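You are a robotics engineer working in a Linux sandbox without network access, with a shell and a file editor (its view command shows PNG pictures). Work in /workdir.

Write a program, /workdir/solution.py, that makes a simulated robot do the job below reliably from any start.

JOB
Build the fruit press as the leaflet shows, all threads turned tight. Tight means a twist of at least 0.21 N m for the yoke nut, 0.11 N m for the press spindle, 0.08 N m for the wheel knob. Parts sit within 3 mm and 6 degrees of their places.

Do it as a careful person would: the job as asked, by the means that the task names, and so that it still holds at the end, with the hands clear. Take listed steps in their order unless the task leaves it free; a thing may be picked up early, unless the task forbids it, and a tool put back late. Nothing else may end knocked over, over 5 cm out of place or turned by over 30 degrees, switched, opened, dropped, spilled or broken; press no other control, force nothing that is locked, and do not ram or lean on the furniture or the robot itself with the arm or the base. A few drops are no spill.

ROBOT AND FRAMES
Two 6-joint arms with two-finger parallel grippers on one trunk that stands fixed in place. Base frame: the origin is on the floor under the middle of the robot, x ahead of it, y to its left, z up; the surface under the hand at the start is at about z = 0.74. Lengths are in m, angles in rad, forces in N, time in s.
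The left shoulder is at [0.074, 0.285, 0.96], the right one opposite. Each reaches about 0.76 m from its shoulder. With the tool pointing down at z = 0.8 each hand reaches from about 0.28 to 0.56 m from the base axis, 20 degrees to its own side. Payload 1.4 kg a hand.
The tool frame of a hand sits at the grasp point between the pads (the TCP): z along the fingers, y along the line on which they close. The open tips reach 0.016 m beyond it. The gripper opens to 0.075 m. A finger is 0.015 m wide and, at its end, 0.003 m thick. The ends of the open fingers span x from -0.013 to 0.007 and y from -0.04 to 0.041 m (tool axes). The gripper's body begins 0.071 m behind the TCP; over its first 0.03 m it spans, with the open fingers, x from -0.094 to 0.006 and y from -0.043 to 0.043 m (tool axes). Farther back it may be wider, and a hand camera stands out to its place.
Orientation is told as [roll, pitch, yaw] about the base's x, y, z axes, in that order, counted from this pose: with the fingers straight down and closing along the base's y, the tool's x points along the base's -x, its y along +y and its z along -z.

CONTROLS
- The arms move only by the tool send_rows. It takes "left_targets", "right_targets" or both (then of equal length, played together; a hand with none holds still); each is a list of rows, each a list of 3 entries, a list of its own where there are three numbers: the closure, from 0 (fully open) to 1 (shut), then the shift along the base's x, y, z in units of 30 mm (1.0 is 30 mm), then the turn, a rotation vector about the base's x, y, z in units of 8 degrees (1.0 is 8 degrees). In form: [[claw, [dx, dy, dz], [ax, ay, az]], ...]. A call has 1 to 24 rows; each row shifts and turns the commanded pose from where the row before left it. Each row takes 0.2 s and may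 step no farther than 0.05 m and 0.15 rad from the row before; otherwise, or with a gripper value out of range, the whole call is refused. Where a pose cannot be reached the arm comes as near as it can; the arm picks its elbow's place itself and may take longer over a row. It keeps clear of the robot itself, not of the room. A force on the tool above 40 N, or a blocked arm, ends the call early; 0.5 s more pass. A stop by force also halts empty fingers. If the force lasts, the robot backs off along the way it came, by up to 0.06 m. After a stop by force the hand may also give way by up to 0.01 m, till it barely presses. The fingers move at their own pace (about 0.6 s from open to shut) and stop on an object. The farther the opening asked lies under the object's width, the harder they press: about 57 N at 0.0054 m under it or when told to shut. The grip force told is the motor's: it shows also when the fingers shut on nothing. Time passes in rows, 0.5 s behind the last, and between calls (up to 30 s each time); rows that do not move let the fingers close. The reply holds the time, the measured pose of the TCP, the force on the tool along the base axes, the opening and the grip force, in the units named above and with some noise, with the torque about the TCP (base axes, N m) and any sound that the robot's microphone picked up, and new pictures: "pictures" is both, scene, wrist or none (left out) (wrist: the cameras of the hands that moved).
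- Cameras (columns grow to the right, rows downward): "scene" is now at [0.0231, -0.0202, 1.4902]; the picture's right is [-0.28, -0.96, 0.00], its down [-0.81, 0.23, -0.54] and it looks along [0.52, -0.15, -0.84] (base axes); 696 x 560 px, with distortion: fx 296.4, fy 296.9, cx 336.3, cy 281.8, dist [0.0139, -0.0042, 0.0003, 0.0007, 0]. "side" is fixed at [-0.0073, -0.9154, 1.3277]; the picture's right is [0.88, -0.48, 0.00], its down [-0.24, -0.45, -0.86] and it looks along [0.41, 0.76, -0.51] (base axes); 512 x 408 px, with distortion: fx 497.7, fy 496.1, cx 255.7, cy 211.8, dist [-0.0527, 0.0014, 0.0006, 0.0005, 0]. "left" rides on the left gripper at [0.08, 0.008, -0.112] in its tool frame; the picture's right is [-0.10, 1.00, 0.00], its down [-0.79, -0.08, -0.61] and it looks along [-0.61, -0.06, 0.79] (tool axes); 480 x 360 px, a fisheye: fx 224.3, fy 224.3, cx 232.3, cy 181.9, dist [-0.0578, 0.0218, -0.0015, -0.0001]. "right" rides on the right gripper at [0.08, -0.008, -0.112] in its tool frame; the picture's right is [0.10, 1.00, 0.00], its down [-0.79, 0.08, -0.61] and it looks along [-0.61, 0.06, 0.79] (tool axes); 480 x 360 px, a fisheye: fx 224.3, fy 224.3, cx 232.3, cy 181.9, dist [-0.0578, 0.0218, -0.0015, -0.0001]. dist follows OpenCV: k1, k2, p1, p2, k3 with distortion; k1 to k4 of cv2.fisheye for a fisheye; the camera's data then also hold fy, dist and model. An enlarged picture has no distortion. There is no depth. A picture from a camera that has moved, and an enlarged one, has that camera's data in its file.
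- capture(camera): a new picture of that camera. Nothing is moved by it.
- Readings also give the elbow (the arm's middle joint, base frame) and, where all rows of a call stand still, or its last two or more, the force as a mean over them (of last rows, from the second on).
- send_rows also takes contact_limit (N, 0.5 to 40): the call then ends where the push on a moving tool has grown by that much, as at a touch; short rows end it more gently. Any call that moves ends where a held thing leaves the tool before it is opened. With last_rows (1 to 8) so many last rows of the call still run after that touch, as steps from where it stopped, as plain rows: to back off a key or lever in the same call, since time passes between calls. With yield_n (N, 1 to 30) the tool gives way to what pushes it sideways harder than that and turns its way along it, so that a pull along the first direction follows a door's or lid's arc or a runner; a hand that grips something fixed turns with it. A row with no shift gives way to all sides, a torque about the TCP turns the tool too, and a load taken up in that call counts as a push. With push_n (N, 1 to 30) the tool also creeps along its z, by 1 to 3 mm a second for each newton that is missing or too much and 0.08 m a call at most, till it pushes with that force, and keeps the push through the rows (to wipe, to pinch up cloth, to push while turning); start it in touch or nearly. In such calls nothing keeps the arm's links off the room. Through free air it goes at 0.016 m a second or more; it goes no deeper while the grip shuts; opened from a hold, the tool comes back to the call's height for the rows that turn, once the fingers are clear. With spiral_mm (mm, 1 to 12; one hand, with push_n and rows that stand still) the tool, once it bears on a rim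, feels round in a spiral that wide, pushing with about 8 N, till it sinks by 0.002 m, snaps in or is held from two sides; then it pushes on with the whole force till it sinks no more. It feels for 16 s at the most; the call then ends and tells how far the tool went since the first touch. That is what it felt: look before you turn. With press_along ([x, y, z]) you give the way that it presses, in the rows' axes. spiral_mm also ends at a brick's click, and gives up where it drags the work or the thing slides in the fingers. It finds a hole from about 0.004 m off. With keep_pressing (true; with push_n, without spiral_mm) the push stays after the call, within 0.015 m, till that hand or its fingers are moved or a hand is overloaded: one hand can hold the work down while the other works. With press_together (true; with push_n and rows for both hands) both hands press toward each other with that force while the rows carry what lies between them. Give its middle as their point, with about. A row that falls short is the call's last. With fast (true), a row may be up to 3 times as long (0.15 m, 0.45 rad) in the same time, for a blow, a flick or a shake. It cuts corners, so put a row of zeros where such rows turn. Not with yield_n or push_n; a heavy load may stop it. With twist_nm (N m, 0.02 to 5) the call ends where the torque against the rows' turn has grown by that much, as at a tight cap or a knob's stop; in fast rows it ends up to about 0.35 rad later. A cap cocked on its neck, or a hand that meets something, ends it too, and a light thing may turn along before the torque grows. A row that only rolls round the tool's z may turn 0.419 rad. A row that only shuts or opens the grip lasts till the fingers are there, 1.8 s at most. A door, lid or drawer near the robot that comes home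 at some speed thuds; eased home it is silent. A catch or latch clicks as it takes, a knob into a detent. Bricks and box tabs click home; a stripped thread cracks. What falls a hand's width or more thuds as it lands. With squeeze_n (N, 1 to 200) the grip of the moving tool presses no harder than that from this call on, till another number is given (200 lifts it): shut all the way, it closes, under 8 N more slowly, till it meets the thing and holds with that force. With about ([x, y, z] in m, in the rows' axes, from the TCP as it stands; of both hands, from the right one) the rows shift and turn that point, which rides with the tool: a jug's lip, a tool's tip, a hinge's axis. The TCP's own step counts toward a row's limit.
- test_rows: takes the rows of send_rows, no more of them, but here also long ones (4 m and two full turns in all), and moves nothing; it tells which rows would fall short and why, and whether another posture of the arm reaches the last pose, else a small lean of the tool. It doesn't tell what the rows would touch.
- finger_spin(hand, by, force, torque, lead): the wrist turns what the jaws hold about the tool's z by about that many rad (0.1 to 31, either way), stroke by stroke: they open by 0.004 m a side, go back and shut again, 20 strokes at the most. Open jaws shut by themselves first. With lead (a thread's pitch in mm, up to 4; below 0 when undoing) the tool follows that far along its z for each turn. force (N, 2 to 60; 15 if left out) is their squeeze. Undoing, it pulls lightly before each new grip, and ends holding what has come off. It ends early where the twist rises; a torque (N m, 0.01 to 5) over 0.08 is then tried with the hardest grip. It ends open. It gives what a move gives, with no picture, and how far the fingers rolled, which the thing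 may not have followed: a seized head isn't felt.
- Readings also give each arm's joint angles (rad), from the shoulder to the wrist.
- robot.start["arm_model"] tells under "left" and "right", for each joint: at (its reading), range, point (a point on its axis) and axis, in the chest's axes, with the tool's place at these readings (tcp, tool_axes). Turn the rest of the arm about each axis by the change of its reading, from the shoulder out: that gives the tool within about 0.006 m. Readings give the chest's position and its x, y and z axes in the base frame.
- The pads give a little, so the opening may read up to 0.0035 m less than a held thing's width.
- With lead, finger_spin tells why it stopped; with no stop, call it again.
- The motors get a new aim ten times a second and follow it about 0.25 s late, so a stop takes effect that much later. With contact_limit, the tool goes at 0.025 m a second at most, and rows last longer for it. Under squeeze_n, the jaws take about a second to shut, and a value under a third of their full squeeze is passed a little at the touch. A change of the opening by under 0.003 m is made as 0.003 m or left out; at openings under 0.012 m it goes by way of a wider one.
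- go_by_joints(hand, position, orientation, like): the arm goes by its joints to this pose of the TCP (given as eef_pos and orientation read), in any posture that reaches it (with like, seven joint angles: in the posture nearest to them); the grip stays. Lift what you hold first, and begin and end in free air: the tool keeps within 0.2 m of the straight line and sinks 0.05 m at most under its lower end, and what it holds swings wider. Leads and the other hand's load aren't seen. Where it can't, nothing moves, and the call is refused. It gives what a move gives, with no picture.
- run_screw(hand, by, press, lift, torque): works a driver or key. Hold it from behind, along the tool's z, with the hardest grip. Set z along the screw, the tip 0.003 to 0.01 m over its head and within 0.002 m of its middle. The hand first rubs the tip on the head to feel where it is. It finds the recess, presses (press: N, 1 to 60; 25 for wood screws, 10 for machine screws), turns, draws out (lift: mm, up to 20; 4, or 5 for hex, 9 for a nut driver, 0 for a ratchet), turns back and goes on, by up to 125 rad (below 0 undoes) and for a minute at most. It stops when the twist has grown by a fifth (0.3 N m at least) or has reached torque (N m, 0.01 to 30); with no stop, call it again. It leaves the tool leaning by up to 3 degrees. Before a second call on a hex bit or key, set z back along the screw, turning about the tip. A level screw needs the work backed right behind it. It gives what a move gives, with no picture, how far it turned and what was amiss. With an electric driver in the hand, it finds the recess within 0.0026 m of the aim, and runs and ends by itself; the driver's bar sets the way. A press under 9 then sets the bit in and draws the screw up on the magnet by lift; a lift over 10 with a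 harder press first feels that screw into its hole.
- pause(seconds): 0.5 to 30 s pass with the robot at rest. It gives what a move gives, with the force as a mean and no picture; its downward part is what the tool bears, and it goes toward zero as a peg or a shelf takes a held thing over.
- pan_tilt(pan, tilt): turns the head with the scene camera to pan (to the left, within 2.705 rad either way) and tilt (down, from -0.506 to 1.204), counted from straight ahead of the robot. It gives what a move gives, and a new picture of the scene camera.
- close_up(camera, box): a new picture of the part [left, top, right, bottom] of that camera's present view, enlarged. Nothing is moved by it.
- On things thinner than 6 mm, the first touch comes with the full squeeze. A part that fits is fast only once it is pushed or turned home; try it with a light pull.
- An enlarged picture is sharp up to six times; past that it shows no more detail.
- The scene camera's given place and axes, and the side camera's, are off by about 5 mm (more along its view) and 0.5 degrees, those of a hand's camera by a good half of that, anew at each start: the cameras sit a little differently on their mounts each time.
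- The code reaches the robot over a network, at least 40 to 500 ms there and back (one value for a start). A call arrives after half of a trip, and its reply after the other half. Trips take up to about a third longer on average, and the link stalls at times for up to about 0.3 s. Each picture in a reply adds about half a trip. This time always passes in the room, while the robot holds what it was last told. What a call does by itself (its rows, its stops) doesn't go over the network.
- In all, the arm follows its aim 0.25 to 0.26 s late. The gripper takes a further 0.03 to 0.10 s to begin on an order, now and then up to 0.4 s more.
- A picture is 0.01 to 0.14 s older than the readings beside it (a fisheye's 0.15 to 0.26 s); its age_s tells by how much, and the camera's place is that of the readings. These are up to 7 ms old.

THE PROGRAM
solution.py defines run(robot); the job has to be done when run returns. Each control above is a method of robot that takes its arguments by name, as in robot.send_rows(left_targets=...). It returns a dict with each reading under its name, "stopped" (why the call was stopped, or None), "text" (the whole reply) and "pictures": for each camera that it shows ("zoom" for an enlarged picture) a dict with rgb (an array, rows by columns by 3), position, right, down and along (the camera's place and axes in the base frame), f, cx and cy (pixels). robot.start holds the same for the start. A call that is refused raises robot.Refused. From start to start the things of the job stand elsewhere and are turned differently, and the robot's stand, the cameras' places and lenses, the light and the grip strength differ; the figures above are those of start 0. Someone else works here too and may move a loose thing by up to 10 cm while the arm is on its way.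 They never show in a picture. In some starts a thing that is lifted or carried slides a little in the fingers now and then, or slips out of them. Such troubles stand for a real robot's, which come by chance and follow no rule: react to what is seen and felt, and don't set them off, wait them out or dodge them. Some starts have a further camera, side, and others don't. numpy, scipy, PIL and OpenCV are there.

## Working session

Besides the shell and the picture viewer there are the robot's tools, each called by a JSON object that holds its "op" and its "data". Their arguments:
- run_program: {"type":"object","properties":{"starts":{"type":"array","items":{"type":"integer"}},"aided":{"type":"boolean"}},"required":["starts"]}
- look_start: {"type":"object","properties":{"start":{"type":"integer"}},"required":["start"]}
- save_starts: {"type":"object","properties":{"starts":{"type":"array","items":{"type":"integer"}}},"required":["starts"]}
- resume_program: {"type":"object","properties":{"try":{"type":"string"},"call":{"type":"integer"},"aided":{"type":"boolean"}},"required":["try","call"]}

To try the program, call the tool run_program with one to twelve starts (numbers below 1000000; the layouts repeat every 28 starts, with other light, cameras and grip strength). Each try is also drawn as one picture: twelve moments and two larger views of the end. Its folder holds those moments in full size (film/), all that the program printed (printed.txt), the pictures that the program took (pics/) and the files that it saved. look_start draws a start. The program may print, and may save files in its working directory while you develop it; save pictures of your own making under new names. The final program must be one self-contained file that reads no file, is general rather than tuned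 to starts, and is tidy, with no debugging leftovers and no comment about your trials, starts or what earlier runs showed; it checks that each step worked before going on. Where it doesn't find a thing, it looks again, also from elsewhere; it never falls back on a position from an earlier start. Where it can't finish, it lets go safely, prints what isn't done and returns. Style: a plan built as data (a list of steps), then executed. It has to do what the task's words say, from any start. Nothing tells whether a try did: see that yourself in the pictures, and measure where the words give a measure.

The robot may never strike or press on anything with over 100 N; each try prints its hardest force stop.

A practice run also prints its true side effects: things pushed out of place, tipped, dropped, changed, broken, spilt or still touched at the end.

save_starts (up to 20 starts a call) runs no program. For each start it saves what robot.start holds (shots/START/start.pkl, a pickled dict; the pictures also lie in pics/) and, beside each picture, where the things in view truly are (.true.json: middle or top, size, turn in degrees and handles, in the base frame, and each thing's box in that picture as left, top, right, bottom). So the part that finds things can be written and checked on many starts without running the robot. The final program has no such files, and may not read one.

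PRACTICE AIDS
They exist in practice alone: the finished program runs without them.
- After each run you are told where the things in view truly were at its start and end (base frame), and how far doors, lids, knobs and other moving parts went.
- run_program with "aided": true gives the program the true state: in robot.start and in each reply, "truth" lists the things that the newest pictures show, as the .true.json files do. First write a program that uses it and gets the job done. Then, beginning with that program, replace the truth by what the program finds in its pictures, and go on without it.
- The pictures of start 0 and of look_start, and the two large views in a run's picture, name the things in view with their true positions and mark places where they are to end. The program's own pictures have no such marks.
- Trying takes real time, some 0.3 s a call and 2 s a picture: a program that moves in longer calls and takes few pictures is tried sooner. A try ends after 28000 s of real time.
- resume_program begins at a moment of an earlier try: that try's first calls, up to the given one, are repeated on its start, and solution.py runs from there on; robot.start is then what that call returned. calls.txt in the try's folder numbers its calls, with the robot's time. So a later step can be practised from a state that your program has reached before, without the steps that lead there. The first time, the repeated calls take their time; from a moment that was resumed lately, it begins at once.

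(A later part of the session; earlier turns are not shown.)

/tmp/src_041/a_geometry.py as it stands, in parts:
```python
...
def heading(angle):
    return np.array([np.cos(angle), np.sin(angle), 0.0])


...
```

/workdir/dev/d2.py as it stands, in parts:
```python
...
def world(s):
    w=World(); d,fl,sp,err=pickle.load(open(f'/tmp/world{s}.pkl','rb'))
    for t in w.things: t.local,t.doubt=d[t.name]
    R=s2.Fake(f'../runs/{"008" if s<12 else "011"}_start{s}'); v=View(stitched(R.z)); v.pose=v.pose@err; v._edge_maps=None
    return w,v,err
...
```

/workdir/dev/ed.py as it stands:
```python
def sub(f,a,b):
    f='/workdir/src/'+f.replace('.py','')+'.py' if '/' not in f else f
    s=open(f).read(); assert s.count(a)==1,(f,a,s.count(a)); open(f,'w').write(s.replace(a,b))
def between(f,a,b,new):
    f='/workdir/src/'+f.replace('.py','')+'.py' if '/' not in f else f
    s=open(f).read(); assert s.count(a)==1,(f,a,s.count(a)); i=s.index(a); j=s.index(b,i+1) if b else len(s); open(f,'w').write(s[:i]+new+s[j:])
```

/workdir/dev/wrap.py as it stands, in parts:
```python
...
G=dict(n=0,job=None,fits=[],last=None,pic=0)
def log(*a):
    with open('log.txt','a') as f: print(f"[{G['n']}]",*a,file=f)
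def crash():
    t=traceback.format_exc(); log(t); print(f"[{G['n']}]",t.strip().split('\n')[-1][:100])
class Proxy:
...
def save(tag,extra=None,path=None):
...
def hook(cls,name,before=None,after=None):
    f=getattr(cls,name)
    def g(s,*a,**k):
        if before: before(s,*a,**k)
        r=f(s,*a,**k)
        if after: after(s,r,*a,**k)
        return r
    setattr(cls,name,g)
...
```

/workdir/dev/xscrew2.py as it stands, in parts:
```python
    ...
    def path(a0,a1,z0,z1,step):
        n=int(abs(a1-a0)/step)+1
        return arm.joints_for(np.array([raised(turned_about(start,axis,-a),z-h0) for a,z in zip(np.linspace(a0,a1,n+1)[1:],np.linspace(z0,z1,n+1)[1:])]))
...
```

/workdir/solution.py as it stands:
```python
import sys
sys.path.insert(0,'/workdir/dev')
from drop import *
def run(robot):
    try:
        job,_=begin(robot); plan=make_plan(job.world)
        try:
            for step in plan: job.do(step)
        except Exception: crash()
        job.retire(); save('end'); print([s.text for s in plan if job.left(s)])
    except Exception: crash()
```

```bash
cd /workdir; cat src/i_planner.py
```

```text
# ---------------------------------------------------------------- planning moves

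@dataclass
class Thread:
    torque: float               # N m that count as tight
    travel: float               # from where it starts to where it is tight
    pitch: float


@dataclass(eq=False)
class Place:
    """Where a thing is to go."""
    support: Thing              # None for the table
    local: np.ndarray           # the pose there
    gates: tuple = ()           # where the thing enters something on its way down: height over the place, and play
    thread: Thread = None

    @property
    def pose(self):
        return self.support.pose @ self.local if self.support else self.local

    @property
    def slack(self):
        play = min([play for _, play in self.gates], default=0) / MM
        if self.thread:
            return doubt((0.4, 0.4, 2), (0.7, 0.7, 2))
        return doubt((play / 2, play / 2, 0.4), (1.5, 1.5, 1)) if self.support else ON_TABLE

    @property
    def entry(self):
        """Where the thing is set down; a threaded one goes on from there by turning."""
        return raised(self.pose, self.thread.travel if self.thread else 0)


@dataclass
class Grasp:
    arm: Arm
    pose: np.ndarray            # of the hand
    turn: float                 # of the pinch about the thing's z, a multiple of its fold
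    width: float                # of the thing between the pads
    opening: float              # of the fingers on their way in and out
    gap: float                  # the room that they have then
    cost: float
    firm: bool                  # or a makeshift


@dataclass
class Move:
    take: Grasp
    give: Grasp
    place: Place
    cost: float

    @property
    def fold(self):
        """How the thing will be turned in its place."""
        return at(R=rz(self.give.turn - self.take.turn))


def cheapest(options):
    return min(filter(None, options), key=lambda option: option.cost, default=None)


def turned_about(T, centre, angle):
    """The pose T, turned about the upright through the centre."""
    return pose(centre, rz(angle)) @ pose(-centre) @ T


class Planner:
    TILTS = np.arange(-180, 180, 10) * DEG                  # of the hand on a thing, about the closing line
    GAPS = ((10 * MM, 0.0), (6 * MM, 0.4), (3.5 * MM, 1.5))     # and their costs
    TRAVEL_HEIGHTS = (0.11, 0.05)                           # of an empty hand, and of a load
    LEAST_ROOM, MOST_LEAN, SPARE_HEIGHT = 0.03, 72 * DEG, 0.016
    HANDOVER_COST, WOBBLE_COST = 3.0, 12.0
    TUCKED, WELL_BENT = np.array([-0.15, 1.2, 1.35, 0.0]), 0.8      # the joints between azimuth and roll; the elbow

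    def __init__(self, world, arms):
        self.world, self.arms = world, arms
        self.whim, self.chance = 0.0, np.random.default_rng(0)      # after a mishap, whim makes it try another way

    @staticmethod
    def arm_clear(arm, joints, terrain):
        _, points, axes = chain(arm.hand, joints)
        elbow, knuckle, wrist = points[2:5]
        motor = wrist + np.outer((0, 0.035, 0.07), axes[4])
        return terrain.clear(np.vstack([np.linspace(elbow, knuckle, 7)[2:], motor]), 45)

    def hand_fits(self, arm, T, opening, terrain, rise=0.0):
        tips, rest = hand_clouds(opening)
        return (terrain.clear(apply(T, tips), 2, 0.5) and terrain.clear(apply(T, rest), 4, 2)
                and self.arm_clear(arm, arm.joints_for(T), terrain)
                and all(clears_robot(arm.hand, arm.joints_for(raised(T, height)), opening) for height in {0.0, rise}))

    @staticmethod
    def rise(points, terrain, margin=8):
        """How far the points have to be lifted to be clear of everything."""
        return max(0.0, margin * MM - terrain.above(points, margin).min())

    def headroom(self, arm, T, opening, terrain):
        """How high over T the hand is well clear of everything, as far as it reaches."""
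        heights = np.linspace(0, self.rise(apply(T, arm.cloud(opening)), terrain, 15), 24)
        line = arm.joints_for(np.array([raised(T, height) for height in heights[1:]]))
        return heights[np.argmin([joint_room(joints) >= 0.02 and clears_robot(arm.hand, joints, opening)
                                  for joints in line] + [False])]

    @staticmethod
    def holding(arm, T, grasp):
        """The pose of the hand at which the thing in it is at T; a round thing may be turned any way."""
        turn = 0 if arm.held.kind.looks else yaw_of(inv(T) @ grasp.pose @ arm.hold)
        return T @ at(R=rz(turn)) @ inv(arm.hold)

    def sweep(self, arm, T, centre, way, limit=3.3):
        """How far the hand can turn from T about the upright through the centre, that way round."""
        angles = np.arange(0.1, limit, 0.1)
        room = joint_room(arm.joints_for(np.array([turned_about(T, centre, way * angle) for angle in angles])))
        return 0.1 * np.argmax(np.r_[room, -1] < self.LEAST_ROOM)

    @functools.lru_cache(maxsize=32)
    def styles(self, kind):
        """The ways to hold a thing: the hand's pose on it, the width between the pads, and 0 or a makeshift's cost."""
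        return tuple(zip(*((frame @ at(R=rz(flip) @ ry(-tilt)) @ pose(-PAD), width,
                            (index >= len(kind.pinches)) * (1 + 0.15 * index))
                           for index, (frame, width) in enumerate(kind.pinches + kind.makeshifts)
                           for flip in ((0, np.pi) if kind.looks else (0,)) for tilt in self.TILTS)))

    def grasps(self, kind, T, terrain, rise, threaded=False, only=None):
        """For each arm and way to hold a thing at T, the best grasp from which the hand can rise that far."""
        holds, widths, penalties = self.styles(kind)
        poses = T @ np.array(around(kind.folds, at()))[:, None] @ np.array(holds)
        folds, styles = np.nonzero(poses[..., 2, 2] > np.cos(self.MOST_LEAN))
        poses, found = poses[folds, styles], {}
        for arm in self.arms:
            joints = arm.joints_for(poses)
            room, spare = (np.minimum(joint_room(joints), joint_room(arm.joints_for(pose(UP * height) @ poses)))
                           for height in (rise, rise + self.SPARE_HEIGHT))
            leans = (np.arccos(poses[:, 2, 2].clip(max=1)) / (25 * DEG)) ** 2
            costs = 3 * leans if threaded else leans + 0.1 * joints[:, 5] ** 2
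            costs += sum(0.15 / (free.clip(0, 0.5) + 0.05) for free in (room, spare)) + np.array(penalties)[styles]
            costs += self.whim * self.chance.random(costs.shape)
            for index in sorted(np.flatnonzero(room > self.LEAST_ROOM), key=costs.item):
                hand, cost, style = poses[index], costs[index], styles[index]
                best, width = found.get((arm, style)), widths[style]
                if (best and best.cost <= cost) or (only is not None and (arm, style) not in only):
                    continue
                if threaded:
                    stroke = self.sweep(arm, hand, T[:3, 3], -1)
                    cost += 3.3 - stroke if stroke >= 1.2 else np.inf
                for gap, more in self.GAPS:
                    turn, opening = 2 * np.pi * folds[index] / kind.folds, width + 2 * gap
                    if cost + more < (best.cost if best else np.inf) and self.hand_fits(arm, hand, opening, terrain, rise):
                        found[arm, style] = Grasp(arm, hand, turn, width, opening, gap, cost + more, not penalties[style])
                        break
        return found

    def grasps_at(self, thing, T, without, threaded=False, only=None):
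        """The grasps on a thing at T, given the terrain without it."""
        shape = thing.kind.shape
        rise = self.rise(apply(T, shape.skin), without)
        return self.grasps(thing.kind, T, Terrain(without.heights, [(shape, T)]), rise, threaded, only)

    def turning_grasp(self, thing):
        grasp = cheapest(self.grasps_at(thing, thing.pose, self.world.terrain([thing]), True).values())
        if not grasp:
            raise Failed(f'no hand gets at the {thing.name}')
        return grasp

    @staticmethod
    def pair(takes, gives, place):
        return cheapest(Move(take, gives[key], place, take.cost + gives[key].cost)
                        for key, take in takes.items() if key in gives)

    def stops(self, thing, without, spacing=0.045, R=np.eye(3)):
        """Free places where a thing can lie for a while, turned by R."""
        shape, spots = thing.kind.shape, ground_grid(spacing)
        spots = spots[self.world.room_around(spots) > 0.05]
        turns = np.arange(8 if abs(R[2, 2]) < 0.9 else 4 if thing.kind.folds == 2 else 1) * np.pi / 4
        rest, skin = shape.lying(R), shape.skin[::3]
        places = [Place(None, flat(x, y, turn) @ rest) for x, y, _ in spots for turn in turns]
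        return [place for place in places if without.clear(points := apply(place.pose, skin), 18, -1)
                and without.clear(points, 45, -100) and self.world.room_around(points).min() > 0.025]

    def stopovers(self, thing, without, first, last):
        """Groups of stops on a thing's way from the first arm to the last; each group may lead on to those before it."""
        def handy_for(arms, R=np.eye(3)):
            return sorted(self.stops(thing, without, R=R), key=lambda stop: max(
                abs(norm(stop.pose[:2, 3] - SHOULDER[arm.hand][:2]) - 0.36) for arm in arms))
        yield [home for home in self.world.homes(thing)
               if without.clear(apply(home.pose, thing.kind.shape.skin * 0.8), 0, -3)] + handy_for([first, last])[:16]
        for R in thing.kind.rests if tilt_of(thing.pose) > 20 * DEG else ():
            yield handy_for([first], R)[:48]
        yield handy_for([first])[:50]

    def choose_end(self, stave):
        """Of a stave that lies, either end may become the top: takes the one that is easier to get at."""
        def cost(T):
            takes = self.grasps_at(stave, T, without).values()
            return min([take.cost + (tilt_of(inv(T) @ take.pose) / (25 * DEG)) ** 2 for take in takes], default=np.inf)
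        without = self.world.terrain([stave])
        stave.local = min(stave.local, stave.local @ at(z=STAVE_LENGTH, R=ry(np.pi)), key=cost)

    def fairest(self, takes, gives, rivals):
        """The straight move to one of the places that is best, counting how hard it makes it for the rivals."""
        def moves(takes):
            return [self.pair(takes, gives[place], place) for place in gives]

        def in_all(column):
            rest = np.delete(costs, column, 1)
            return mine[column].cost + rest[linear_sum_assignment(rest)].sum()
        mine, terrain = moves(takes), self.world.terrain()
        costs = np.reshape([min(move.cost if move else np.inf, self.WOBBLE_COST) for rival in rivals
                            for move in moves(self.grasps(rival.kind, rival.pose, terrain, 0.025))], (-1, len(mine)))
        return mine[min(np.flatnonzero(mine), key=in_all, default=0)]

    def move(self, thing, places, rivals=()):
        """The next move that brings a thing to one of the places, straight or by a stop where it is taken anew; or None."""
        if thing.kind is STAVE and not thing.support:
            self.choose_end(thing)
        without = self.world.terrain([thing])
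        takes = self.grasps_at(thing, thing.pose, without)
        gives = {place: {key: grasp for key, grasp in self.grasps_at(thing, place.entry, without, bool(place.thread)).items()
                         if grasp.firm} for place in places}
        ends = [grasp for grasps in gives.values() for grasp in grasps.values()]
        if not ends:
            raise Failed(f'no hand gets at the place of the {thing.name}')
        if not takes:
            return None
        best = self.fairest(takes, gives, rivals)
        take, give = cheapest(takes.values()), cheapest(ends)
        if best and best.cost < take.cost + give.cost + self.HANDOVER_COST + 1.5:
            return best
        onward = [(grasps, 0.0) for grasps in gives.values()]       # grasps at a stop, and the cost of the way on
        for stops in self.stopovers(thing, without, take.arm, give.arm):
            for stop in stops:
                there = self.grasps_at(thing, stop.pose, without)
                rest = min([there[key].cost + grasps[key].cost + more for grasps, more in onward
                            for key in there.keys() & grasps.keys()], default=None)
                if rest is not None:
                    wobbly = thing.kind.topples and stop.support is None and tilt_of(stop.pose) < 20 * DEG
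                    onward.append((there, rest + self.HANDOVER_COST + self.WOBBLE_COST * wobbly))
                    if first := self.pair(takes, there, stop):
                        first.cost += onward[-1][1]
                        best = cheapest([best, first])
            if best:
                break
        return best

    def hooks(self, thing, way, terrain):
        """Ways to set the shut fingers behind an edge of a thing so that they can draw it that way, the best first."""
        shape, opening, gap, found = thing.kind.shape, 2 * MM, 4 * MM, []
        alone, (tips, rest) = Terrain(0 * terrain.heights, [(shape, thing.pose)]), hand_clouds(opening)
        spots = thing.middle - np.outer(np.arange(-shape.radius, shape.radius + 0.04, MM), way)
        for arm, roll, lean in itertools.product(self.arms, (0, 90 * DEG, -90 * DEG), np.arange(0, 66, 4) * DEG):
            R = rz(bearing(thing.middle - SHOULDER[arm.hand])) @ ry(-lean) @ rz(roll)
            if lean > 30 * DEG and way @ heading(bearing(SHOULDER[arm.hand] - thing.middle)) < 0.9:
                continue
            ends = tips @ R.T
            starts = spots - ends[ends[:, 2] < ends[:, 2].min() + 0.5 * MM].mean(0)
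            rises = -alone.above(starts[:, None] + np.vstack([tips, rest[rest[:, 2] < 0.03]]) @ R.T, 0).min(1)
            depths = np.maximum.accumulate(rises) - rises
            for depth in np.array([9, 6, 4, 2.5, 1.5]) * MM:
                first = np.argmax(depths >= depth)
                if not first or first + 3 >= len(spots):
                    continue
                T = pose(starts[first + (3 if depth > 3 * MM else 0)] + UP * rises[first], R)
                joints = arm.joints_for(np.array([T, raised(T, depth + self.SPARE_HEIGHT)]))
                room = joint_room(joints).min()
                if room > 0 and terrain.clear(apply(T, rest), 2, 0) and self.arm_clear(arm, joints[0], terrain):
                    cost = (lean / (25 * DEG)) ** 2 + 30 * MM / depth + 0.3 / (min(room, 0.5) + 0.05)
                    found.append(Grasp(arm, T, 0, 0, opening, gap, cost + self.whim * self.chance.random(), False))
        return sorted(found, key=lambda hook: hook.cost)

    def rake(self, thing):
        """A hook and a shift that draw a thing over the table to where it is easier to take."""
        def trouble(shift):
            takes = self.grasps_at(thing, shifted(thing.pose, shift), without).values()
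            return min([take.cost + 3 * (not take.firm) for take in takes], default=50) + 25 * norm(shift)

        def passes(hook, shift):
            return all(joint_room(hook.arm.joints_for(T)) > 0 and self.hand_fits(hook.arm, T, hook.opening, without)
                       for T in (shifted(hook.pose, share * shift) for share in shares))
        without, skin = self.world.terrain([thing]), apply(thing.pose, thing.kind.shape.skin[::3])
        homeward = bearing(min((shoulder - thing.middle for shoulder in SHOULDER.values()), key=norm))
        options, shares = [], np.linspace(0, 1, 6)
        for aside in np.r_[15, -15, -150:181:30] * DEG if skin[:, 2].max() < TABLE_Z + 0.03 else ():
            hooks = self.hooks(thing, heading(homeward + aside), self.world.terrain())[:12]
            for shift in np.outer((0.025, 0.05, 0.075, 0.1), heading(homeward + aside)):
                if (self.world.room_around(thing.middle + shift) < min(0.03, self.world.room_around(thing.middle))
                        or not all(without.clear(skin + share * shift, 2, -2) for share in shares[1:])):
                    break
                hook = next((hook for hook in hooks if passes(hook, shift)), None)
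                options += [(trouble(shift) + hook.cost + 3 * abs(aside), hook, shift)] if hook else []
        if not options:
            raise Failed(f'no hand gets the {thing.name} to its place')
        return min(options, key=lambda option: option[0])[1:]

    def move_aside(self, thing, keep_free, goal):
        """A move that takes a thing off the ground that these shapes cover, to where it is handy for the goal."""
        without = self.world.terrain([thing])
        takes = self.grasps_at(thing, thing.pose, without)
        shoulder = min(SHOULDER.values(), key=lambda shoulder: norm(shoulder - goal))
        stops = sorted(self.stops(thing, Terrain(without.heights, keep_free), 0.025),
                       key=lambda stop: abs(norm(stop.pose[:2, 3] - shoulder[:2]) - 0.33)
                       + 0.3 * norm(stop.pose[:3, 3] - thing.pose[:3, 3]))
        after = Terrain(without.heights, keep_free[-1:])
        for stop in stops:
            move = self.pair(takes, self.grasps_at(thing, stop.pose, after, only=takes), stop)
            if move and move.cost < cheapest(takes.values()).cost + 4:
                return move
        return None

    def sites(self):
        """Where to pull the base so that the hands reach over it better, and what lies in the way; the best first."""
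        world = self.world
        start, outline = world.base.pose, apply(world.base.pose, BASE.shape.cloud(8 * MM)) * [1, 1, 0] + UP * TABLE_Z
        near_rack = min(HANDS, key=lambda hand: norm(SHOULDER[hand] - world.rack.middle))
        loose = [thing for thing in world.located([world.base, world.rack, world.holder])]
        fixed = world.terrain([world.base, *loose], walls=False)
        skins = {thing: apply(thing.pose, thing.kind.shape.skin[::3]) * [1, 1, 0] + UP * TABLE_Z for thing in loose}
        footprint = Terrain(0 * world.floor, [(BASE.shape, start)])

        def reach_cost(point):
            away = {hand: norm(point[:2] - SHOULDER[hand][:2]) for hand in HANDS}
            return 40 * max(0, min(away.values()) - 0.385) + 15 * max(0, away[near_rack] - 0.41)
        found = []
        for angle in yaw_of(start) + np.r_[30:151:5, 210:331:5] * DEG:
            in_way, best = set(), (reach_cost(start[:3, 3]) - 0.4, None, [])
            for shift in np.outer(np.arange(0.01, 0.3, 0.01), heading(angle)):
                if world.room_around(start[:3, 3] + shift) < 0.07 or not fixed.clear(outline + shift, 15, -1):
                    break
                in_way |= {thing for thing in loose if not footprint.clear(skins[thing] - shift, 15, -1)}
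                cost = reach_cost(start[:3, 3] + shift) + 2 * norm(shift) + sum(
                    0.1 + 10 * thing.kind.shape.radius for thing in in_way)
                if cost < best[0]:
                    best = (cost, shifted(start, shift), [thing for thing in loose if thing in in_way])
            found.append(best)
        return [(goal, in_way) for _, goal, in_way in sorted(found, key=lambda site: site[0]) if goal is not None]

    def pull(self, goal, in_way):
        """A grasp on the base's rim, on the side toward the goal, for when nothing is in the way any longer; or None."""
        base, options = self.world.base, []
        before, after = self.world.terrain(in_way), self.world.terrain([base, *in_way], [(BASE.shape, goal)])
        shift = goal[:3, 3] - base.pose[:3, 3]
        for (frame, width), side in itertools.product(BASE.pinches, around(2, at())):
            askew = abs(wrap(bearing(apply(base.pose @ side, frame[:3, 3]) - base.pose[:3, 3]) - bearing(shift)))
            if askew < 16 * DEG:
                rim = Kind('rim', BASE.shape, (), 1, 1, ((side @ frame, width),))
                move = self.pair(self.grasps(rim, base.pose, before, 0.03), self.grasps(rim, goal, after, 0.03), None)
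                options += [(move.cost + 10 * askew, move.take)] if move else []
        return min(options, key=lambda option: option[0], default=(0, None))[1]

    def outlook(self, arm, point, side=0.0):
        """A pose well over everything from which the hand's camera looks at the point, turned about that far aside."""
        terrain, cloud = self.world.terrain(), np.vstack(hand_clouds(WIDEST))
        turns = sorted(np.arange(-180, 180, 20) * DEG, key=lambda turn: abs(turn - side))
        for turn, height, tilt in itertools.product(turns, (0.22, 0.17, 0.26), (0, 20 * DEG, -20 * DEG)):
            R = rz(bearing(point - SHOULDER[arm.hand]) + turn) @ ry(-tilt)
            ray = R @ arm.mount[:3, 2]
            T = pose(point + ray * height / ray[2], R)
            joints = arm.joints_for(T)
            if (joint_room(joints) > 0.1 and terrain.clear(apply(T, cloud), 45 if arm.calibration.looks < 2 else 20)
                    and self.arm_clear(arm, joints, terrain) and clears_robot(arm.hand, joints, WIDEST)):
                return T
        return None

    def route(self, arm, T, opening=None):
        """Three runs of joint angles that lead to T: straight up, across above everything, straight down; or None."""
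        terrain, begin = self.world.terrain(), arm.calibration.pose_at(arm.target)
        opening = opening or arm.opening
        cloud = arm.cloud(opening)
        if joint_room(arm.joints_for(T)) < -0.03:
            raise Failed(f'the {arm.hand} arm does not reach that far')
        far = norm(T[:2, 3] - begin[:2, 3]) > 0.05

        def upward(end, cloud, margin, spare):
            points = apply(end, cloud)
            needed = self.rise(points, terrain, margin)
            wanted = max(needed + spare, far * (TABLE_Z + self.TRAVEL_HEIGHTS[bool(arm.held)] - points[:, 2].min()))
            line = np.array(arm.line_up(end, wanted, 2 * MM))
            heights = np.array([arm.calibration.pose_at(joints)[2, 3] for joints in line]) - end[2, 3]
            free = np.cumprod([clears_robot(arm.hand, joints, opening) for joints in line]) & (joint_room(line) > 0.08)
            height = heights[(free > 0) | (heights < needed + MM)].max()
            return arm.line_up(end, max(height - 0.1 * MM, 0), 0.02) if height >= needed - 2 * MM else None

        def across(corners, margin):
            path = []
            for a, b in zip(corners, corners[1:]):
                ends = [forward(arm.hand, joints) for joints in (a, (a + b) / 2, b)]
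                steps = [twist_of(inv(A) @ B) for A, B in zip(ends, ends[1:])]
                count = int(sum(max(norm(step[:3]) / 0.042, norm(step[3:]) / 0.13) for step in steps)) + 1
                fine = np.linspace(a, b, 3 * count + 1)[1:] if norm(b - a) else []
                if not all(terrain.clear(apply(arm.calibration.pose_at(joints), cloud), margin, margin - 2)
                           and self.arm_clear(arm, joints, terrain)
                           and (margin < 5 or clears_robot(arm.hand, joints, opening)) for joints in fine):
                    return None
                path += list(fine[2::3])
            return path

        for margin, spare in itertools.product((15, 8, 3), (0.0, 0.05, 0.11, 0.2)):
            up, down = upward(begin, arm.cloud(), margin, spare), upward(T, cloud, margin, spare)
            for share in (0, 0.2, 0.4, 0.7, 1) if up and down else ():
                corners = [end + BENDING * far * max(0, self.WELL_BENT - end[2]) for end in (up[-1], down[-1])]
                corners = [end + share * (np.r_[end[0], self.TUCKED, end[5]] - end) for end in corners]
                path = across([up[-1], *corners, down[-1]], margin)
                if path is not None:
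                    return up[1:], path, down[::-1]
        return None
```

```bash
cd /workdir/dev; cat lib.py | head -30; cat > e_.py <<'E'
from ed import *
sub('i_planner',"np.outer(np.arange(0.01, 0.3, 0.01), heading(angle))","np.outer(np.arange(0.02, 0.3, 0.01), heading(angle))")
E
python3 e_.py
cat > sol_full.py <<'E'
import sys
sys.path.insert(0,'/workdir/dev')
from drop import *
import lib
real=lib.run
def traced(name):
    f=getattr(Job,name)
    def g(s,*a):
        try: return f(s,*a)
        except Exception: crash(); raise
    setattr(Job,name,g)
hook(Job,'prepare',lambda j:G.update(job=j),lambda j,r:(log('missing',[t.name for t in j.world.things if not t.located]),save('prepared')))
hook(Job,'retire',after=lambda j,r:save('end'))
traced('prepare'); traced('do')
def run(robot):
    robot=Proxy(robot); G['last']=robot.start; real(robot)
E
cp sol_full.py ../solution.py; cd /tmp; python3 -c "
import sys; sys.path.insert(0,'/workdir'); import solution; print(solution.real, solution.run)"; cd /workdir/dev; export OMP_NUM_THREADS=1 OPENBLAS_NUM_THREADS=1; cat allplan.sh; (timeout 400 python3 p2.py 3 | cut -c1-150 | tail -8) & (timeout 400 python3 p2.py 16 | cut -c1-150 | tail -8); wait; rm -rf /tmp/src_042; cp -r ../src /tmp/src_042
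```

```text
import sys,glob,json,pickle,time,os
for _f in sorted(glob.glob('/workdir/src/*.py')): exec(compile(open(_f).read(),_f,'exec'))
np.set_printoptions(precision=4,suppress=True,linewidth=170)
U=np.r_[[1000]*3,[57.3]*3]
def loadpic(path):
    if path.endswith('.png'): path=path[:-4]
    p=json.load(open(path+'.json')); p['rgb']=cv2.imread(path+'.png')[...,::-1].copy(); return p
def draw(F,k=2,gamma=0.7,im=None):
    if im is None: im=cv2.resize((255*(F.view.rgb[...,::-1]/255.)**gamma).astype('uint8'),None,fx=k,fy=k,interpolation=cv2.INTER_CUBIC)
    if len(getattr(F,'owner',[])):
        px=F.view.project(F._points()[0]); hits=F.hits if len(getattr(F,'hits',[]))==len(px) else np.zeros(len(px))
        for u,h in zip(px,hits):
            cv2.circle(im,tuple(int(v) for v in ((u+.5)*k-.5)*16),12,(0,255,0) if h>.5 else (0,0,255),-1,cv2.LINE_AA,4)
    return im
def truth(s): 
    out={}
    for f in glob.glob(f'/workdir/shots/{s}/pics/*.true.json'):
        t=json.load(open(f)); 
        for x in (t if isinstance(t,list) else t['things']): out[x['name'],tuple(x['centre'])]=x
    return list(out.values())
DEBUG=os.environ.get('DEBUG')
<function run at 0x7ff45affd9e0> <function run at 0x7ff45afb20c0>
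export OMP_NUM_THREADS=1 OPENBLAS_NUM_THREADS=1; cd /workdir/dev
python3 p2.py {0..9} > /tmp/pa.txt 2>&1 & python3 p2.py {10..19} > /tmp/pb.txt 2>&1; wait; cat /tmp/pa.txt /tmp/pb.txt
16 cap:r0> cap:r0> nut:r0> pull180r sieve:l20 sieve:l20 r20 r30 r0 r10 r10 r0 r0 r10 r10G6 r10G6 SLIDE hoop l40 (-98 18 0) hoop:l30 block:r40 cap:r0 y
3 cap:r0> cap:r0> nut:r0> nut:r30> pull160r sieve:l10 sieve:l10 r20 r30 r10G6 r20 r0 r0 r0G6 r0 r10 r10 SLIDE hoop l40 (-99 14 0) hoop:l30 block:r20 c
```

{"op": "run_program", "data": {"starts": [24,25,26,27]}}

```text
start 24: the program ran to its end; ended at 1457 s after 654 calls; force stops 0; side effects: none; picture: runs/042_start24/film.png
truly, at the start (base frame, m): press base middle [0.489, -0.135, 0.826], turned -98.0 degrees; sieve base middle [0.398, 0.118, 0.749], turned -83.0 degrees; beech stave middle [0.261, -0.32, 0.786], turned -7.0 degrees; beech stave middle [0.254, -0.374, 0.786], turned -7.0 degrees; beech stave middle [0.248, -0.429, 0.786], turned -7.0 degrees; beech stave middle [0.241, -0.483, 0.786], turned -7.0 degrees; beech stave middle [0.234, -0.538, 0.786], turned -7.0 degrees; beech stave middle [0.317, -0.327, 0.786], turned -7.0 degrees; beech stave middle [0.31, -0.381, 0.786], turned -7.0 degrees; beech stave middle [0.303, -0.436, 0.786], turned -7.0 degrees; beech stave middle [0.296, -0.49, 0.786], turned -7.0 degrees; beech stave middle [0.289, -0.545, 0.786], turned -7.0 degrees; top hoop middle [0.581, 0.082, 0.747], turned -116.0 degrees; press block middle [0.547, -0.366, 0.782], turned 177.0 degrees; thrust cap middle [0.339, -0.193, 0.748], turned -17.0 degrees; press yoke middle [0.373, -0.372, 0.752], turned -109.0 degrees
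truly, at the end (base frame, m): press base middle [0.391, -0.136, 0.826], turned -99.0 degrees; sieve base middle [0.403, -0.137, 0.771], turned -27.0 degrees; beech stave middle [0.452, -0.13, 0.803], turned -171.0 degrees; beech stave middle [0.368, -0.173, 0.803], turned -135.0 degrees; beech stave middle [0.426, -0.182, 0.803], turned 118.0 degrees; beech stave middle [0.448, -0.16, 0.803], turned 154.0 degrees; beech stave middle [0.38, -0.093, 0.803], turned 117.0 degrees; beech stave middle [0.438, -0.102, 0.803], turned -135.0 degrees; beech stave middle [0.354, -0.145, 0.803], turned -171.0 degrees; beech stave middle [0.411, -0.088, 0.803], turned 81.0 degrees; beech stave middle [0.396, -0.186, 0.803], turned 81.0 degrees; beech stave middle [0.358, -0.115, 0.803], turned 153.0 degrees; top hoop middle [0.402, -0.138, 0.836], turned -136.0 degrees; press block middle [0.404, -0.138, 0.807], turned -132.0 degrees; thrust cap middle [0.403, -0.137, 0.844], turned -86.0 degrees; press yoke middle [0.403, -0.138, 0.894], turned -99.0 degrees
Done: stand the base where the hands reach over it.
Done: lay the sieve in the dish.
Done: stand the ten staves in the pockets.
Done: set the hoop over the staves.
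Done: lower the block into the basket.
Done: set the cap on the block.
Done: lay the yoke on the posts.
Done: screw the two nuts tight.
Done: screw the spindle down tight.
Done: set the wheel on the spindle.
Done: screw the knob tight.
The press is built.

start 25: the program ran to its end; ended at 1584 s after 737 calls; force stops 0; side effects: none; picture: runs/042_start25/film.png
truly, at the start (base frame, m): press base middle [0.581, -0.181, 0.826], turned -107.0 degrees; sieve base middle [0.572, 0.059, 0.749], turned -87.0 degrees; beech stave middle [0.358, -0.365, 0.786], turned -8.0 degrees; beech stave middle [0.351, -0.42, 0.786], turned -8.0 degrees; beech stave middle [0.343, -0.474, 0.786], turned -8.0 degrees; beech stave middle [0.336, -0.529, 0.786], turned -8.0 degrees; beech stave middle [0.328, -0.583, 0.786], turned -8.0 degrees; beech stave middle [0.414, -0.373, 0.786], turned -8.0 degrees; beech stave middle [0.406, -0.428, 0.786], turned -8.0 degrees; beech stave middle [0.399, -0.482, 0.786], turned -8.0 degrees; beech stave middle [0.391, -0.537, 0.786], turned -8.0 degrees; beech stave middle [0.383, -0.591, 0.786], turned -8.0 degrees; top hoop middle [0.686, -0.004, 0.747], turned -109.0 degrees; press block middle [0.635, -0.392, 0.782], turned 160.0 degrees; thrust cap middle [0.38, -0.255, 0.748], turned -100.0 degrees; press yoke middle [0.477, -0.471, 0.752], turned -104.0 degrees
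truly, at the end (base frame, m): press base middle [0.418, -0.18, 0.826], turned -105.0 degrees; sieve base middle [0.432, -0.184, 0.771], turned -141.0 degrees; beech stave middle [0.393, -0.215, 0.803], turned -141.0 degrees; beech stave middle [0.449, -0.231, 0.803], turned 111.0 degrees; beech stave middle [0.445, -0.136, 0.803], turned 75.0 degrees; beech stave middle [0.419, -0.232, 0.803], turned 75.0 degrees; beech stave middle [0.39, -0.157, 0.803], turned 147.0 degrees; beech stave middle [0.482, -0.181, 0.803], turned 3.0 degrees; beech stave middle [0.382, -0.186, 0.803], turned -177.0 degrees; beech stave middle [0.474, -0.212, 0.803], turned 147.0 degrees; beech stave middle [0.471, -0.153, 0.803], turned 39.0 degrees; beech stave middle [0.414, -0.137, 0.803], turned 111.0 degrees; top hoop middle [0.432, -0.184, 0.836], turned -141.0 degrees; press block middle [0.431, -0.184, 0.807], turned -173.0 degrees; thrust cap middle [0.431, -0.184, 0.844], turned -27.0 degrees; press yoke middle [0.43, -0.184, 0.894], turned 75.0 degrees
Trying again: the first nut is not where it was.
Done: stand the base where the hands reach over it.
Done: lay the sieve in the dish.
Done: stand the ten staves in the pockets.
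Done: set the hoop over the staves.
Done: lower the block into the basket.
Done: set the cap on the block.
Done: lay the yoke on the posts.
Done: screw the two nuts tight.
Done: screw the spindle down tight.
Done: set the wheel on the spindle.
Done: screw the knob tight.
The press is built.

start 26: the program ran to its end; ended at 1622 s after 750 calls; force stops 0; side effects: none; picture: runs/042_start26/film.png
truly, at the start (base frame, m): press base middle [0.537, -0.186, 0.826], turned -100.0 degrees; sieve base middle [0.503, 0.028, 0.749], turned -92.0 degrees; beech stave middle [0.324, -0.325, 0.786], turned -19.0 degrees; beech stave middle [0.306, -0.377, 0.786], turned -19.0 degrees; beech stave middle [0.289, -0.429, 0.786], turned -19.0 degrees; beech stave middle [0.271, -0.481, 0.786], turned -19.0 degrees; beech stave middle [0.253, -0.533, 0.786], turned -19.0 degrees; beech stave middle [0.377, -0.343, 0.786], turned -19.0 degrees; beech stave middle [0.359, -0.395, 0.786], turned -19.0 degrees; beech stave middle [0.342, -0.447, 0.786], turned -19.0 degrees; beech stave middle [0.324, -0.499, 0.786], turned -19.0 degrees; beech stave middle [0.306, -0.551, 0.786], turned -19.0 degrees; top hoop middle [0.642, -0.023, 0.747], turned -115.0 degrees; press block middle [0.599, -0.457, 0.782], turned -1.0 degrees; thrust cap middle [0.37, -0.241, 0.748], turned -112.0 degrees; press yoke middle [0.412, -0.471, 0.752], turned -86.0 degrees
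truly, at the end (base frame, m): press base middle [0.416, -0.179, 0.826], turned -105.0 degrees; sieve base middle [0.428, -0.183, 0.771], turned 75.0 degrees; beech stave middle [0.47, -0.21, 0.803], turned -33.0 degrees; beech stave middle [0.415, -0.231, 0.803], turned -105.0 degrees; beech stave middle [0.441, -0.135, 0.803], turned 75.0 degrees; beech stave middle [0.389, -0.214, 0.803], turned -141.0 degrees; beech stave middle [0.466, -0.151, 0.803], turned 39.0 degrees; beech stave middle [0.41, -0.136, 0.803], turned -69.0 degrees; beech stave middle [0.378, -0.186, 0.803], turned 3.0 degrees; beech stave middle [0.478, -0.18, 0.803], turned 3.0 degrees; beech stave middle [0.445, -0.229, 0.803], turned 111.0 degrees; beech stave middle [0.386, -0.155, 0.803], turned 147.0 degrees; top hoop middle [0.428, -0.183, 0.836], turned -141.0 degrees; press block middle [0.427, -0.183, 0.807], turned 32.0 degrees; thrust cap middle [0.426, -0.183, 0.844], turned -97.0 degrees; press yoke middle [0.428, -0.181, 0.894], turned 75.0 degrees
Done: stand the base where the hands reach over it.
Done: lay the sieve in the dish.
Done: stand the ten staves in the pockets.
Done: set the hoop over the staves.
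Done: lower the block into the basket.
Done: set the cap on the block.
Done: lay the yoke on the posts.
Done: screw the two nuts tight.
Done: screw the spindle down tight.
Done: set the wheel on the spindle.
Done: screw the knob tight.
The press is built.

start 27: the program ran to its end; ended at 1400 s after 658 calls; force stops 0; side effects: none; picture: runs/042_start27/film.png
truly, at the start (base frame, m): press base middle [0.469, -0.189, 0.826], turned -96.0 degrees; sieve base middle [0.474, 0.027, 0.749], turned -92.0 degrees; beech stave middle [0.275, -0.325, 0.786], turned -19.0 degrees; beech stave middle [0.257, -0.377, 0.786], turned -19.0 degrees; beech stave middle [0.239, -0.429, 0.786], turned -19.0 degrees; beech stave middle [0.221, -0.481, 0.786], turned -19.0 degrees; beech stave middle [0.203, -0.533, 0.786], turned -19.0 degrees; beech stave middle [0.327, -0.343, 0.786], turned -19.0 degrees; beech stave middle [0.31, -0.395, 0.786], turned -19.0 degrees; beech stave middle [0.292, -0.447, 0.786], turned -19.0 degrees; beech stave middle [0.274, -0.499, 0.786], turned -19.0 degrees; beech stave middle [0.256, -0.551, 0.786], turned -19.0 degrees; top hoop middle [0.665, 0.046, 0.747], turned -101.0 degrees; press block middle [0.543, -0.381, 0.782], turned -178.0 degrees; thrust cap middle [0.314, -0.247, 0.748], turned 130.0 degrees; press yoke middle [0.31, -0.631, 0.752], turned 177.0 degrees
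truly, at the end (base frame, m): press base middle [0.415, -0.192, 0.826], turned -96.0 degrees; sieve base middle [0.428, -0.194, 0.771], turned -24.0 degrees; beech stave middle [0.474, -0.214, 0.803], turned -24.0 degrees; beech stave middle [0.379, -0.204, 0.803], turned -168.0 degrees; beech stave middle [0.477, -0.183, 0.803], turned 12.0 degrees; beech stave middle [0.383, -0.174, 0.803], turned 156.0 degrees; beech stave middle [0.404, -0.15, 0.803], turned 120.0 degrees; beech stave middle [0.434, -0.144, 0.803], turned -96.0 degrees; beech stave middle [0.395, -0.231, 0.803], turned -132.0 degrees; beech stave middle [0.423, -0.243, 0.803], turned 84.0 degrees; beech stave middle [0.453, -0.237, 0.803], turned 120.0 degrees; beech stave middle [0.461, -0.156, 0.803], turned 48.0 degrees; top hoop middle [0.429, -0.194, 0.836], turned -132.0 degrees; press block middle [0.429, -0.193, 0.807], turned 146.0 degrees; thrust cap middle [0.429, -0.193, 0.844], turned 50.0 degrees; press yoke middle [0.426, -0.193, 0.894], turned -96.0 degrees
Done: stand the base where the hands reach over it.
Done: lay the sieve in the dish.
Done: stand the ten staves in the pockets.
Done: set the hoop over the staves.
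Done: lower the block into the basket.
Done: set the cap on the block.
Done: lay the yoke on the posts.
Done: screw the two nuts tight.
Done: screw the spindle down tight.
Done: set the wheel on the spindle.
Done: screw the knob tight.
The press is built.
```

```bash
cd /workdir; for s in 24 25 26 27; do echo == $s; python3 dev/sm.py runs/042_start$s | grep -v "^[0-9]* stave" | cut -c1-150 | grep -v "torque grew" | head -40; done
```

```text
== 24
== runs/042_start24
13 thrust cap right 0/0 10/10 1.1 >table @6 calls 6+0 looks 3 (41.0 -14.3 0.0 0.0 0.0 -30.0)
19 thrust cap right 0/0 10/10 1.1 >table @18 put@25 calls 6+9 looks 4 (-1.2 0.1 0.0 0.0 0.0 -0.0)
34 first nut right 0/0 10/10 1.1 >table @33 put@41 calls 7+9 looks 4 (-1.4 1.4 0.0 0.0 0.0 -0.0)
  50 PULL (-109.9 -3.4 0.0)
76 sieve right 0/0 10/10 1.6 @75 put@84 calls 8+13 looks 6 (0.6 0.1 -0.3 0.1 -0.1 0.3)
297 hoop left 10/10 10/10 4.0 @296 calls 7+0 looks 3 (210.0 189.0 -89.7 -0.0 0.2 19.4)
304 hoop left 10/10 10/10 3.0 @303 put@310 calls 6+18 looks 7 (-1.1 -0.2 0.4 -0.1 0.4 -1.2)
328 press block right 0/0 10/10 2.5 @327 put@336 calls 8+16 looks 7 (-0.2 -0.5 -0.1 0.1 -0.0 -0.0)
352 thrust cap right 0/0 10/10 1.4 @351 put@361 calls 9+11 looks 6 (-0.8 0.2 0.2 -0.3 1.0 0.0)
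372 yoke right 20/20 6/10 3.1 @371 put@381 calls 9+10 looks 6 (-0.4 -0.3 0.1 -0.6 -0.1 0.5)
391 second nut right 0/0 10/10 1.5 @390 put@398
  413 NOTE caught True screw@413
  447 SCREWED second nut True calls 7+53 looks 6 (-0.1 -0.2 0.1 -0.5 0.9 -38.2)
451 first nut right 10/10 10/10 2.9 @450 put@457
  467 NOTE caught True screw@467
  501 SCREWED first nut True calls 6+48 looks 5 (0.0 -0.7 0.5 -0.1 1.1 -27.5)
505 spindle right 10/10 10/10 3.6 @504 calls 5+0 looks 3 (-61.8 -241.9 -105.1 -0.2 -0.6 -28.9)
510 spindle right 11/10 10/10 3.6 @507 put@517 screw@525
  557 SCREWED spindle True calls 7+44 looks 5 (-0.2 -0.1 1.5 0.1 -0.1 0.4)
561 hand wheel left 40/40 10/10 6.5 @560 put@569 calls 8+17 looks 6 (0.3 -0.0 0.6 -0.4 -0.2 0.0)
586 knob right 10/10 10/10 3.4 @585 put@592
  607 NOTE caught True screw@607
  648 SCREWED knob True calls 6+60 looks 6 (0.4 0.2 2.4 -0.7 0.4 -7.1)
== 25
== runs/042_start25
9 thrust cap right 10/10 10/10 1.7 >table @6 calls 6+0 looks 3 (-198.4 0.2 0.0 0.0 0.0 30.0)
15 thrust cap right 10/10 10/10 1.6 >table @14 put@21 calls 6+9 looks 4 (-0.3 1.1 0.0 0.0 0.0 -0.0)
30 first nut right 0/0 10/10 1.3 >table @29
  36 NOTE mishap the first nut is not where it was
  36 MISSING first nut []
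  41 FOUND first nut (464 -163 748) tilt 0 None
  41 NOTE still missing []
41 first nut right 10/10 10/10 1.6 >table @38
  44 NOTE side first nut same ['154/74/66', '225/40/38'] put@47
  56 NOTE side first nut same ['154/72/64', '225/35/32'] calls 6+9 looks 4 (1.2 -4.0 0.0 0.0 0.0 -0.0)
56 knob right 0/0 10/10 2.0 >table @55 put@63 calls 7+9 looks 4 (1.5 0.7 0.0 0.0 0.0 -0.0)
  72 PULL (-169.7 -9.4 0.0)
  93 TEXT stopped in row 2 (right hand): the arm was blocked; the commanded pose is now the measured one stopped in row 2 (right hand):
  98 PULL (-90.0 -0.2 0.0)
122 sieve left 30/30 10/10 4.7 @121 calls 8+0 looks 3 (-14.0 280.3 -22.0 0.0 0.0 54.1)
130 sieve left 30/30 10/10 5.1 @129 put@136 calls 6+19 looks 7 (2.2 0.3 -0.4 -0.0 0.0 -0.2)
352 hoop right 50/50 10/10 10.2 @351 put@360 calls 8+18 looks 7 (0.2 3.1 0.3 0.5 0.2 -0.1)
378 hoop right 0/1 10/10 1.4 @377 put@384 calls 6+13 looks 6 (0.1 0.0 0.5 0.1 0.1 0.3)
397 press block right 30/30 10/10 4.3 @396 put@406 calls 9+15 looks 6 (-1.3 0.6 0.2 -0.3 -0.8 0.0)
421 thrust cap right 0/1 10/10 1.6 @420 put@428 calls 7+11 looks 5 (-0.6 0.1 0.5 0.3 -0.1 -0.0)
439 yoke right 0/0 10/10 1.7 @438 put@445 calls 6+22 looks 7 (0.0 0.3 -0.9 0.0 1.1 -0.1)
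467 first nut right 0/0 10/10 1.9 @466
  470 NOTE side first nut same ['154/75/72', '225/44/39']
  472 NOTE side first nut same ['154/72/68', '225/40/33'] put@474
  485 NOTE caught True screw@485
  518 SCREWED first nut True calls 7+48 looks 6 (0.3 0.2 -0.5 0.3 -0.9 -8.2)
522 second nut right 10/10 10/10 4.2 @521 put@529
  539 NOTE caught True screw@539
  573 SCREWED second nut True calls 7+48 looks 5 (-0.0 -0.0 -0.9 1.1 0.6 4.0)
577 spindle right 20/20 10/10 5.5 @576 calls 5+0 looks 3 (321.2 -150.3 -105.2 -0.3 -0.4 28.7)
582 spindle right 20/20 10/10 5.6 @579 put@589 screw@597
  626 SCREWED spindle True calls 7+41 looks 5 (-0.1 -0.5 0.7 0.8 0.2 -179.0)
  630 NOTE slide hand wheel left 40 (727 151 746) (-66.4 34.8 0.0)
  646 NOTE slid (673 182 746)
646 hand wheel left 50/50 10/10 9.4 @645 put@653 calls 7+17 looks 6 (0.1 -0.1 0.8 -0.6 -0.5 0.0)
670 knob right 10/10 10/10 3.7 @669 put@679
  689 NOTE caught True screw@689
  731 SCREWED knob True calls 9+56 looks 5 (0.3 0.0 2.7 -0.1 0.2 -12.2)
== 26
== runs/042_start26
10 thrust cap right 0/0 10/10 1.1 >table @6 calls 6+0 looks 3 (-155.6 65.6 0.0 0.0 0.0 30.0)
16 thrust cap right 0/0 10/10 1.1 >table @15 put@22 calls 6+9 looks 4 (-1.1 1.3 0.0 0.0 0.0 -0.0)
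31 knob right 0/0 10/10 1.1 >table @30 put@37 calls 6+9 looks 4 (-0.9 1.6 0.0 0.0 0.0 -0.0)
  46 PULL (-130.0 -1.1 0.0)
  64 TEXT stopped in row 2 (right hand): the arm was blocked; the commanded pose is now the measured one stopped in row 2 (right hand):
  66 TEXT stopped in row 5 (right hand): the arm was blocked; the commanded pose is now the measured one stopped in row 5 (right hand):
  76 PULL (-99.7 -8.2 0.0)
  93 TEXT stopped in row 2 (right hand): the arm was blocked; the commanded pose is now the measured one stopped in row 2 (right hand):
  95 TEXT stopped in row 5 (right hand): the arm was blocked; the commanded pose is now the measured one stopped in row 5 (right hand):
  105 PULL (-59.6 7.3 0.0)
128 sieve right 0/0 10/10 1.7 @127 put@135 calls 7+17 looks 7 (0.2 0.8 -0.4 0.2 0.1 0.2)
346 hoop right 40/40 10/10 6.4 @345 put@356 calls 10+19 looks 8 (-0.2 -0.0 0.3 -0.0 -0.4 -0.1)
375 press block right 30/30 10/10 3.9 @374 put@382 calls 7+15 looks 6 (-2.4 0.7 0.4 -0.2 -0.8 0.0)
397 thrust cap right 0/1 10/10 1.1 @396 put@405 calls 8+12 looks 5 (-0.2 -0.1 0.2 -0.3 0.9 0.0)
417 yoke right 0/0 10/10 1.5 @416 put@424 calls 7+12 looks 5 (-0.5 0.1 -0.1 -0.1 -0.2 0.1)
436 first nut right 0/0 10/10 1.4 @435 put@443
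  453 NOTE caught True screw@453
  486 SCREWED first nut True calls 7+47 looks 6 (-0.0 0.0 -1.1 -0.9 0.7 -44.0)
490 second nut left 50/50 10/10 15.0 >table @489 calls 7+0 looks 3 (220.3 148.6 0.0 0.0 0.0 15.0)
497 second nut left 50/50 10/10 14.5 >table @496 put@502 calls 5+9 looks 4 (4.7 2.5 0.0 0.0 0.0 0.0)
511 second nut right 0/0 10/10 2.2 @510 put@519
  536 NOTE caught True screw@536
  575 SCREWED second nut True calls 8+60 looks 6 (0.3 -0.1 -0.9 -0.4 -0.6 -19.7)
579 spindle right 10/10 10/10 3.4 @578 calls 6+0 looks 3 (-244.6 -125.6 -105.0 -0.0 -0.3 -48.6)
585 spindle right 10/10 10/10 3.4 @582 put@592 screw@599
  628 SCREWED spindle True calls 7+40 looks 5 (-0.1 0.1 1.5 -0.3 -0.0 0.3)
632 hand wheel left 10/10 10/10 7.3 >table @631 put@640 calls 8+9 looks 4 (-0.7 1.2 0.0 0.0 0.0 0.1)
649 hand wheel right 10/10 10/10 2.4 @648 put@658 calls 9+26 looks 9 (0.1 0.5 0.1 -0.5 0.1 -0.0)
684 knob right 0/1 10/10 2.4 @683 put@691
  703 NOTE caught True screw@703
  745 SCREWED knob True calls 7+58 looks 5 (0.1 0.2 2.2 0.4 -0.0 -16.9)
== 27
== runs/042_start27
13 first nut right 0/0 10/10 1.1 >table @6 calls 6+0 looks 3 (-33.9 -46.7 0.0 0.0 0.0 -30.0)
19 first nut right 0/0 10/10 1.1 >table @18 put@25 calls 6+9 looks 4 (-0.7 1.7 0.0 0.0 0.0 0.0)
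  34 PULL (-58.1 -15.1 0.0)
  52 TEXT stopped in row 2 (right hand): the arm was blocked; the commanded pose is now the measured one stopped in row 2 (right hand):
  54 TEXT stopped in row 5 (right hand): the arm was blocked; the commanded pose is now the measured one stopped in row 5 (right hand):
  64 PULL (-29.5 5.5 0.0)
85 sieve right 0/0 10/10 1.3 @84 put@93 calls 8+17 looks 7 (-0.8 -1.4 -0.3 -0.2 -0.2 -0.2)
312 hoop left 40/40 10/10 8.4 @311 calls 7+0 looks 3 (119.2 316.0 -89.9 -0.1 0.2 30.6)
319 hoop left 40/40 10/10 7.7 @318 put@325 calls 6+16 looks 7 (1.2 0.2 0.2 -0.2 -0.2 -0.1)
341 press block right 10/10 10/10 1.7 @340 put@348 calls 7+13 looks 6 (0.1 0.7 -0.2 0.2 -0.1 -0.0)
361 thrust cap right 0/0 10/10 1.3 @360 put@367 calls 6+12 looks 5 (0.0 -0.0 0.3 -0.4 0.2 0.0)
379 yoke right 0/0 10/10 1.4 @378 put@386 calls 7+10 looks 5 (-0.1 -0.0 -1.1 -0.0 0.1 0.3)
396 second nut right 0/0 10/10 1.4 @395 put@404
  416 NOTE caught True screw@416
  446 SCREWED second nut True calls 8+46 looks 6 (-0.1 0.2 -0.3 0.3 0.5 -29.2)
450 first nut right 0/0 10/10 1.7 @449 put@456
  467 NOTE caught True screw@467
  505 SCREWED first nut True calls 6+53 looks 5 (-0.3 0.1 -0.8 -0.5 0.4 -26.7)
509 spindle right 0/0 10/10 3.1 @508 calls 5+0 looks 3 (-186.2 254.4 -105.0 0.0 -0.4 4.3)
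514 spindle right 0/0 10/10 3.0 @511 put@521 screw@528
  552 SCREWED spindle True calls 7+35 looks 5 (0.6 0.3 0.4 0.3 -0.0 0.2)
556 hand wheel left 30/30 10/10 9.0 >table @555 put@565 calls 9+9 looks 5 (-1.7 3.7 0.0 0.0 0.0 0.1)
574 hand wheel right 10/10 10/10 2.0 @573 put@583 calls 9+13 looks 6 (0.2 0.2 0.3 -0.6 0.2 -0.7)
596 knob right 0/0 10/10 2.1 @595 put@602
  612 NOTE caught True screw@612
  652 SCREWED knob True calls 6+54 looks 5 (0.2 -0.2 2.2 -0.1 -0.0 -15.5)
```

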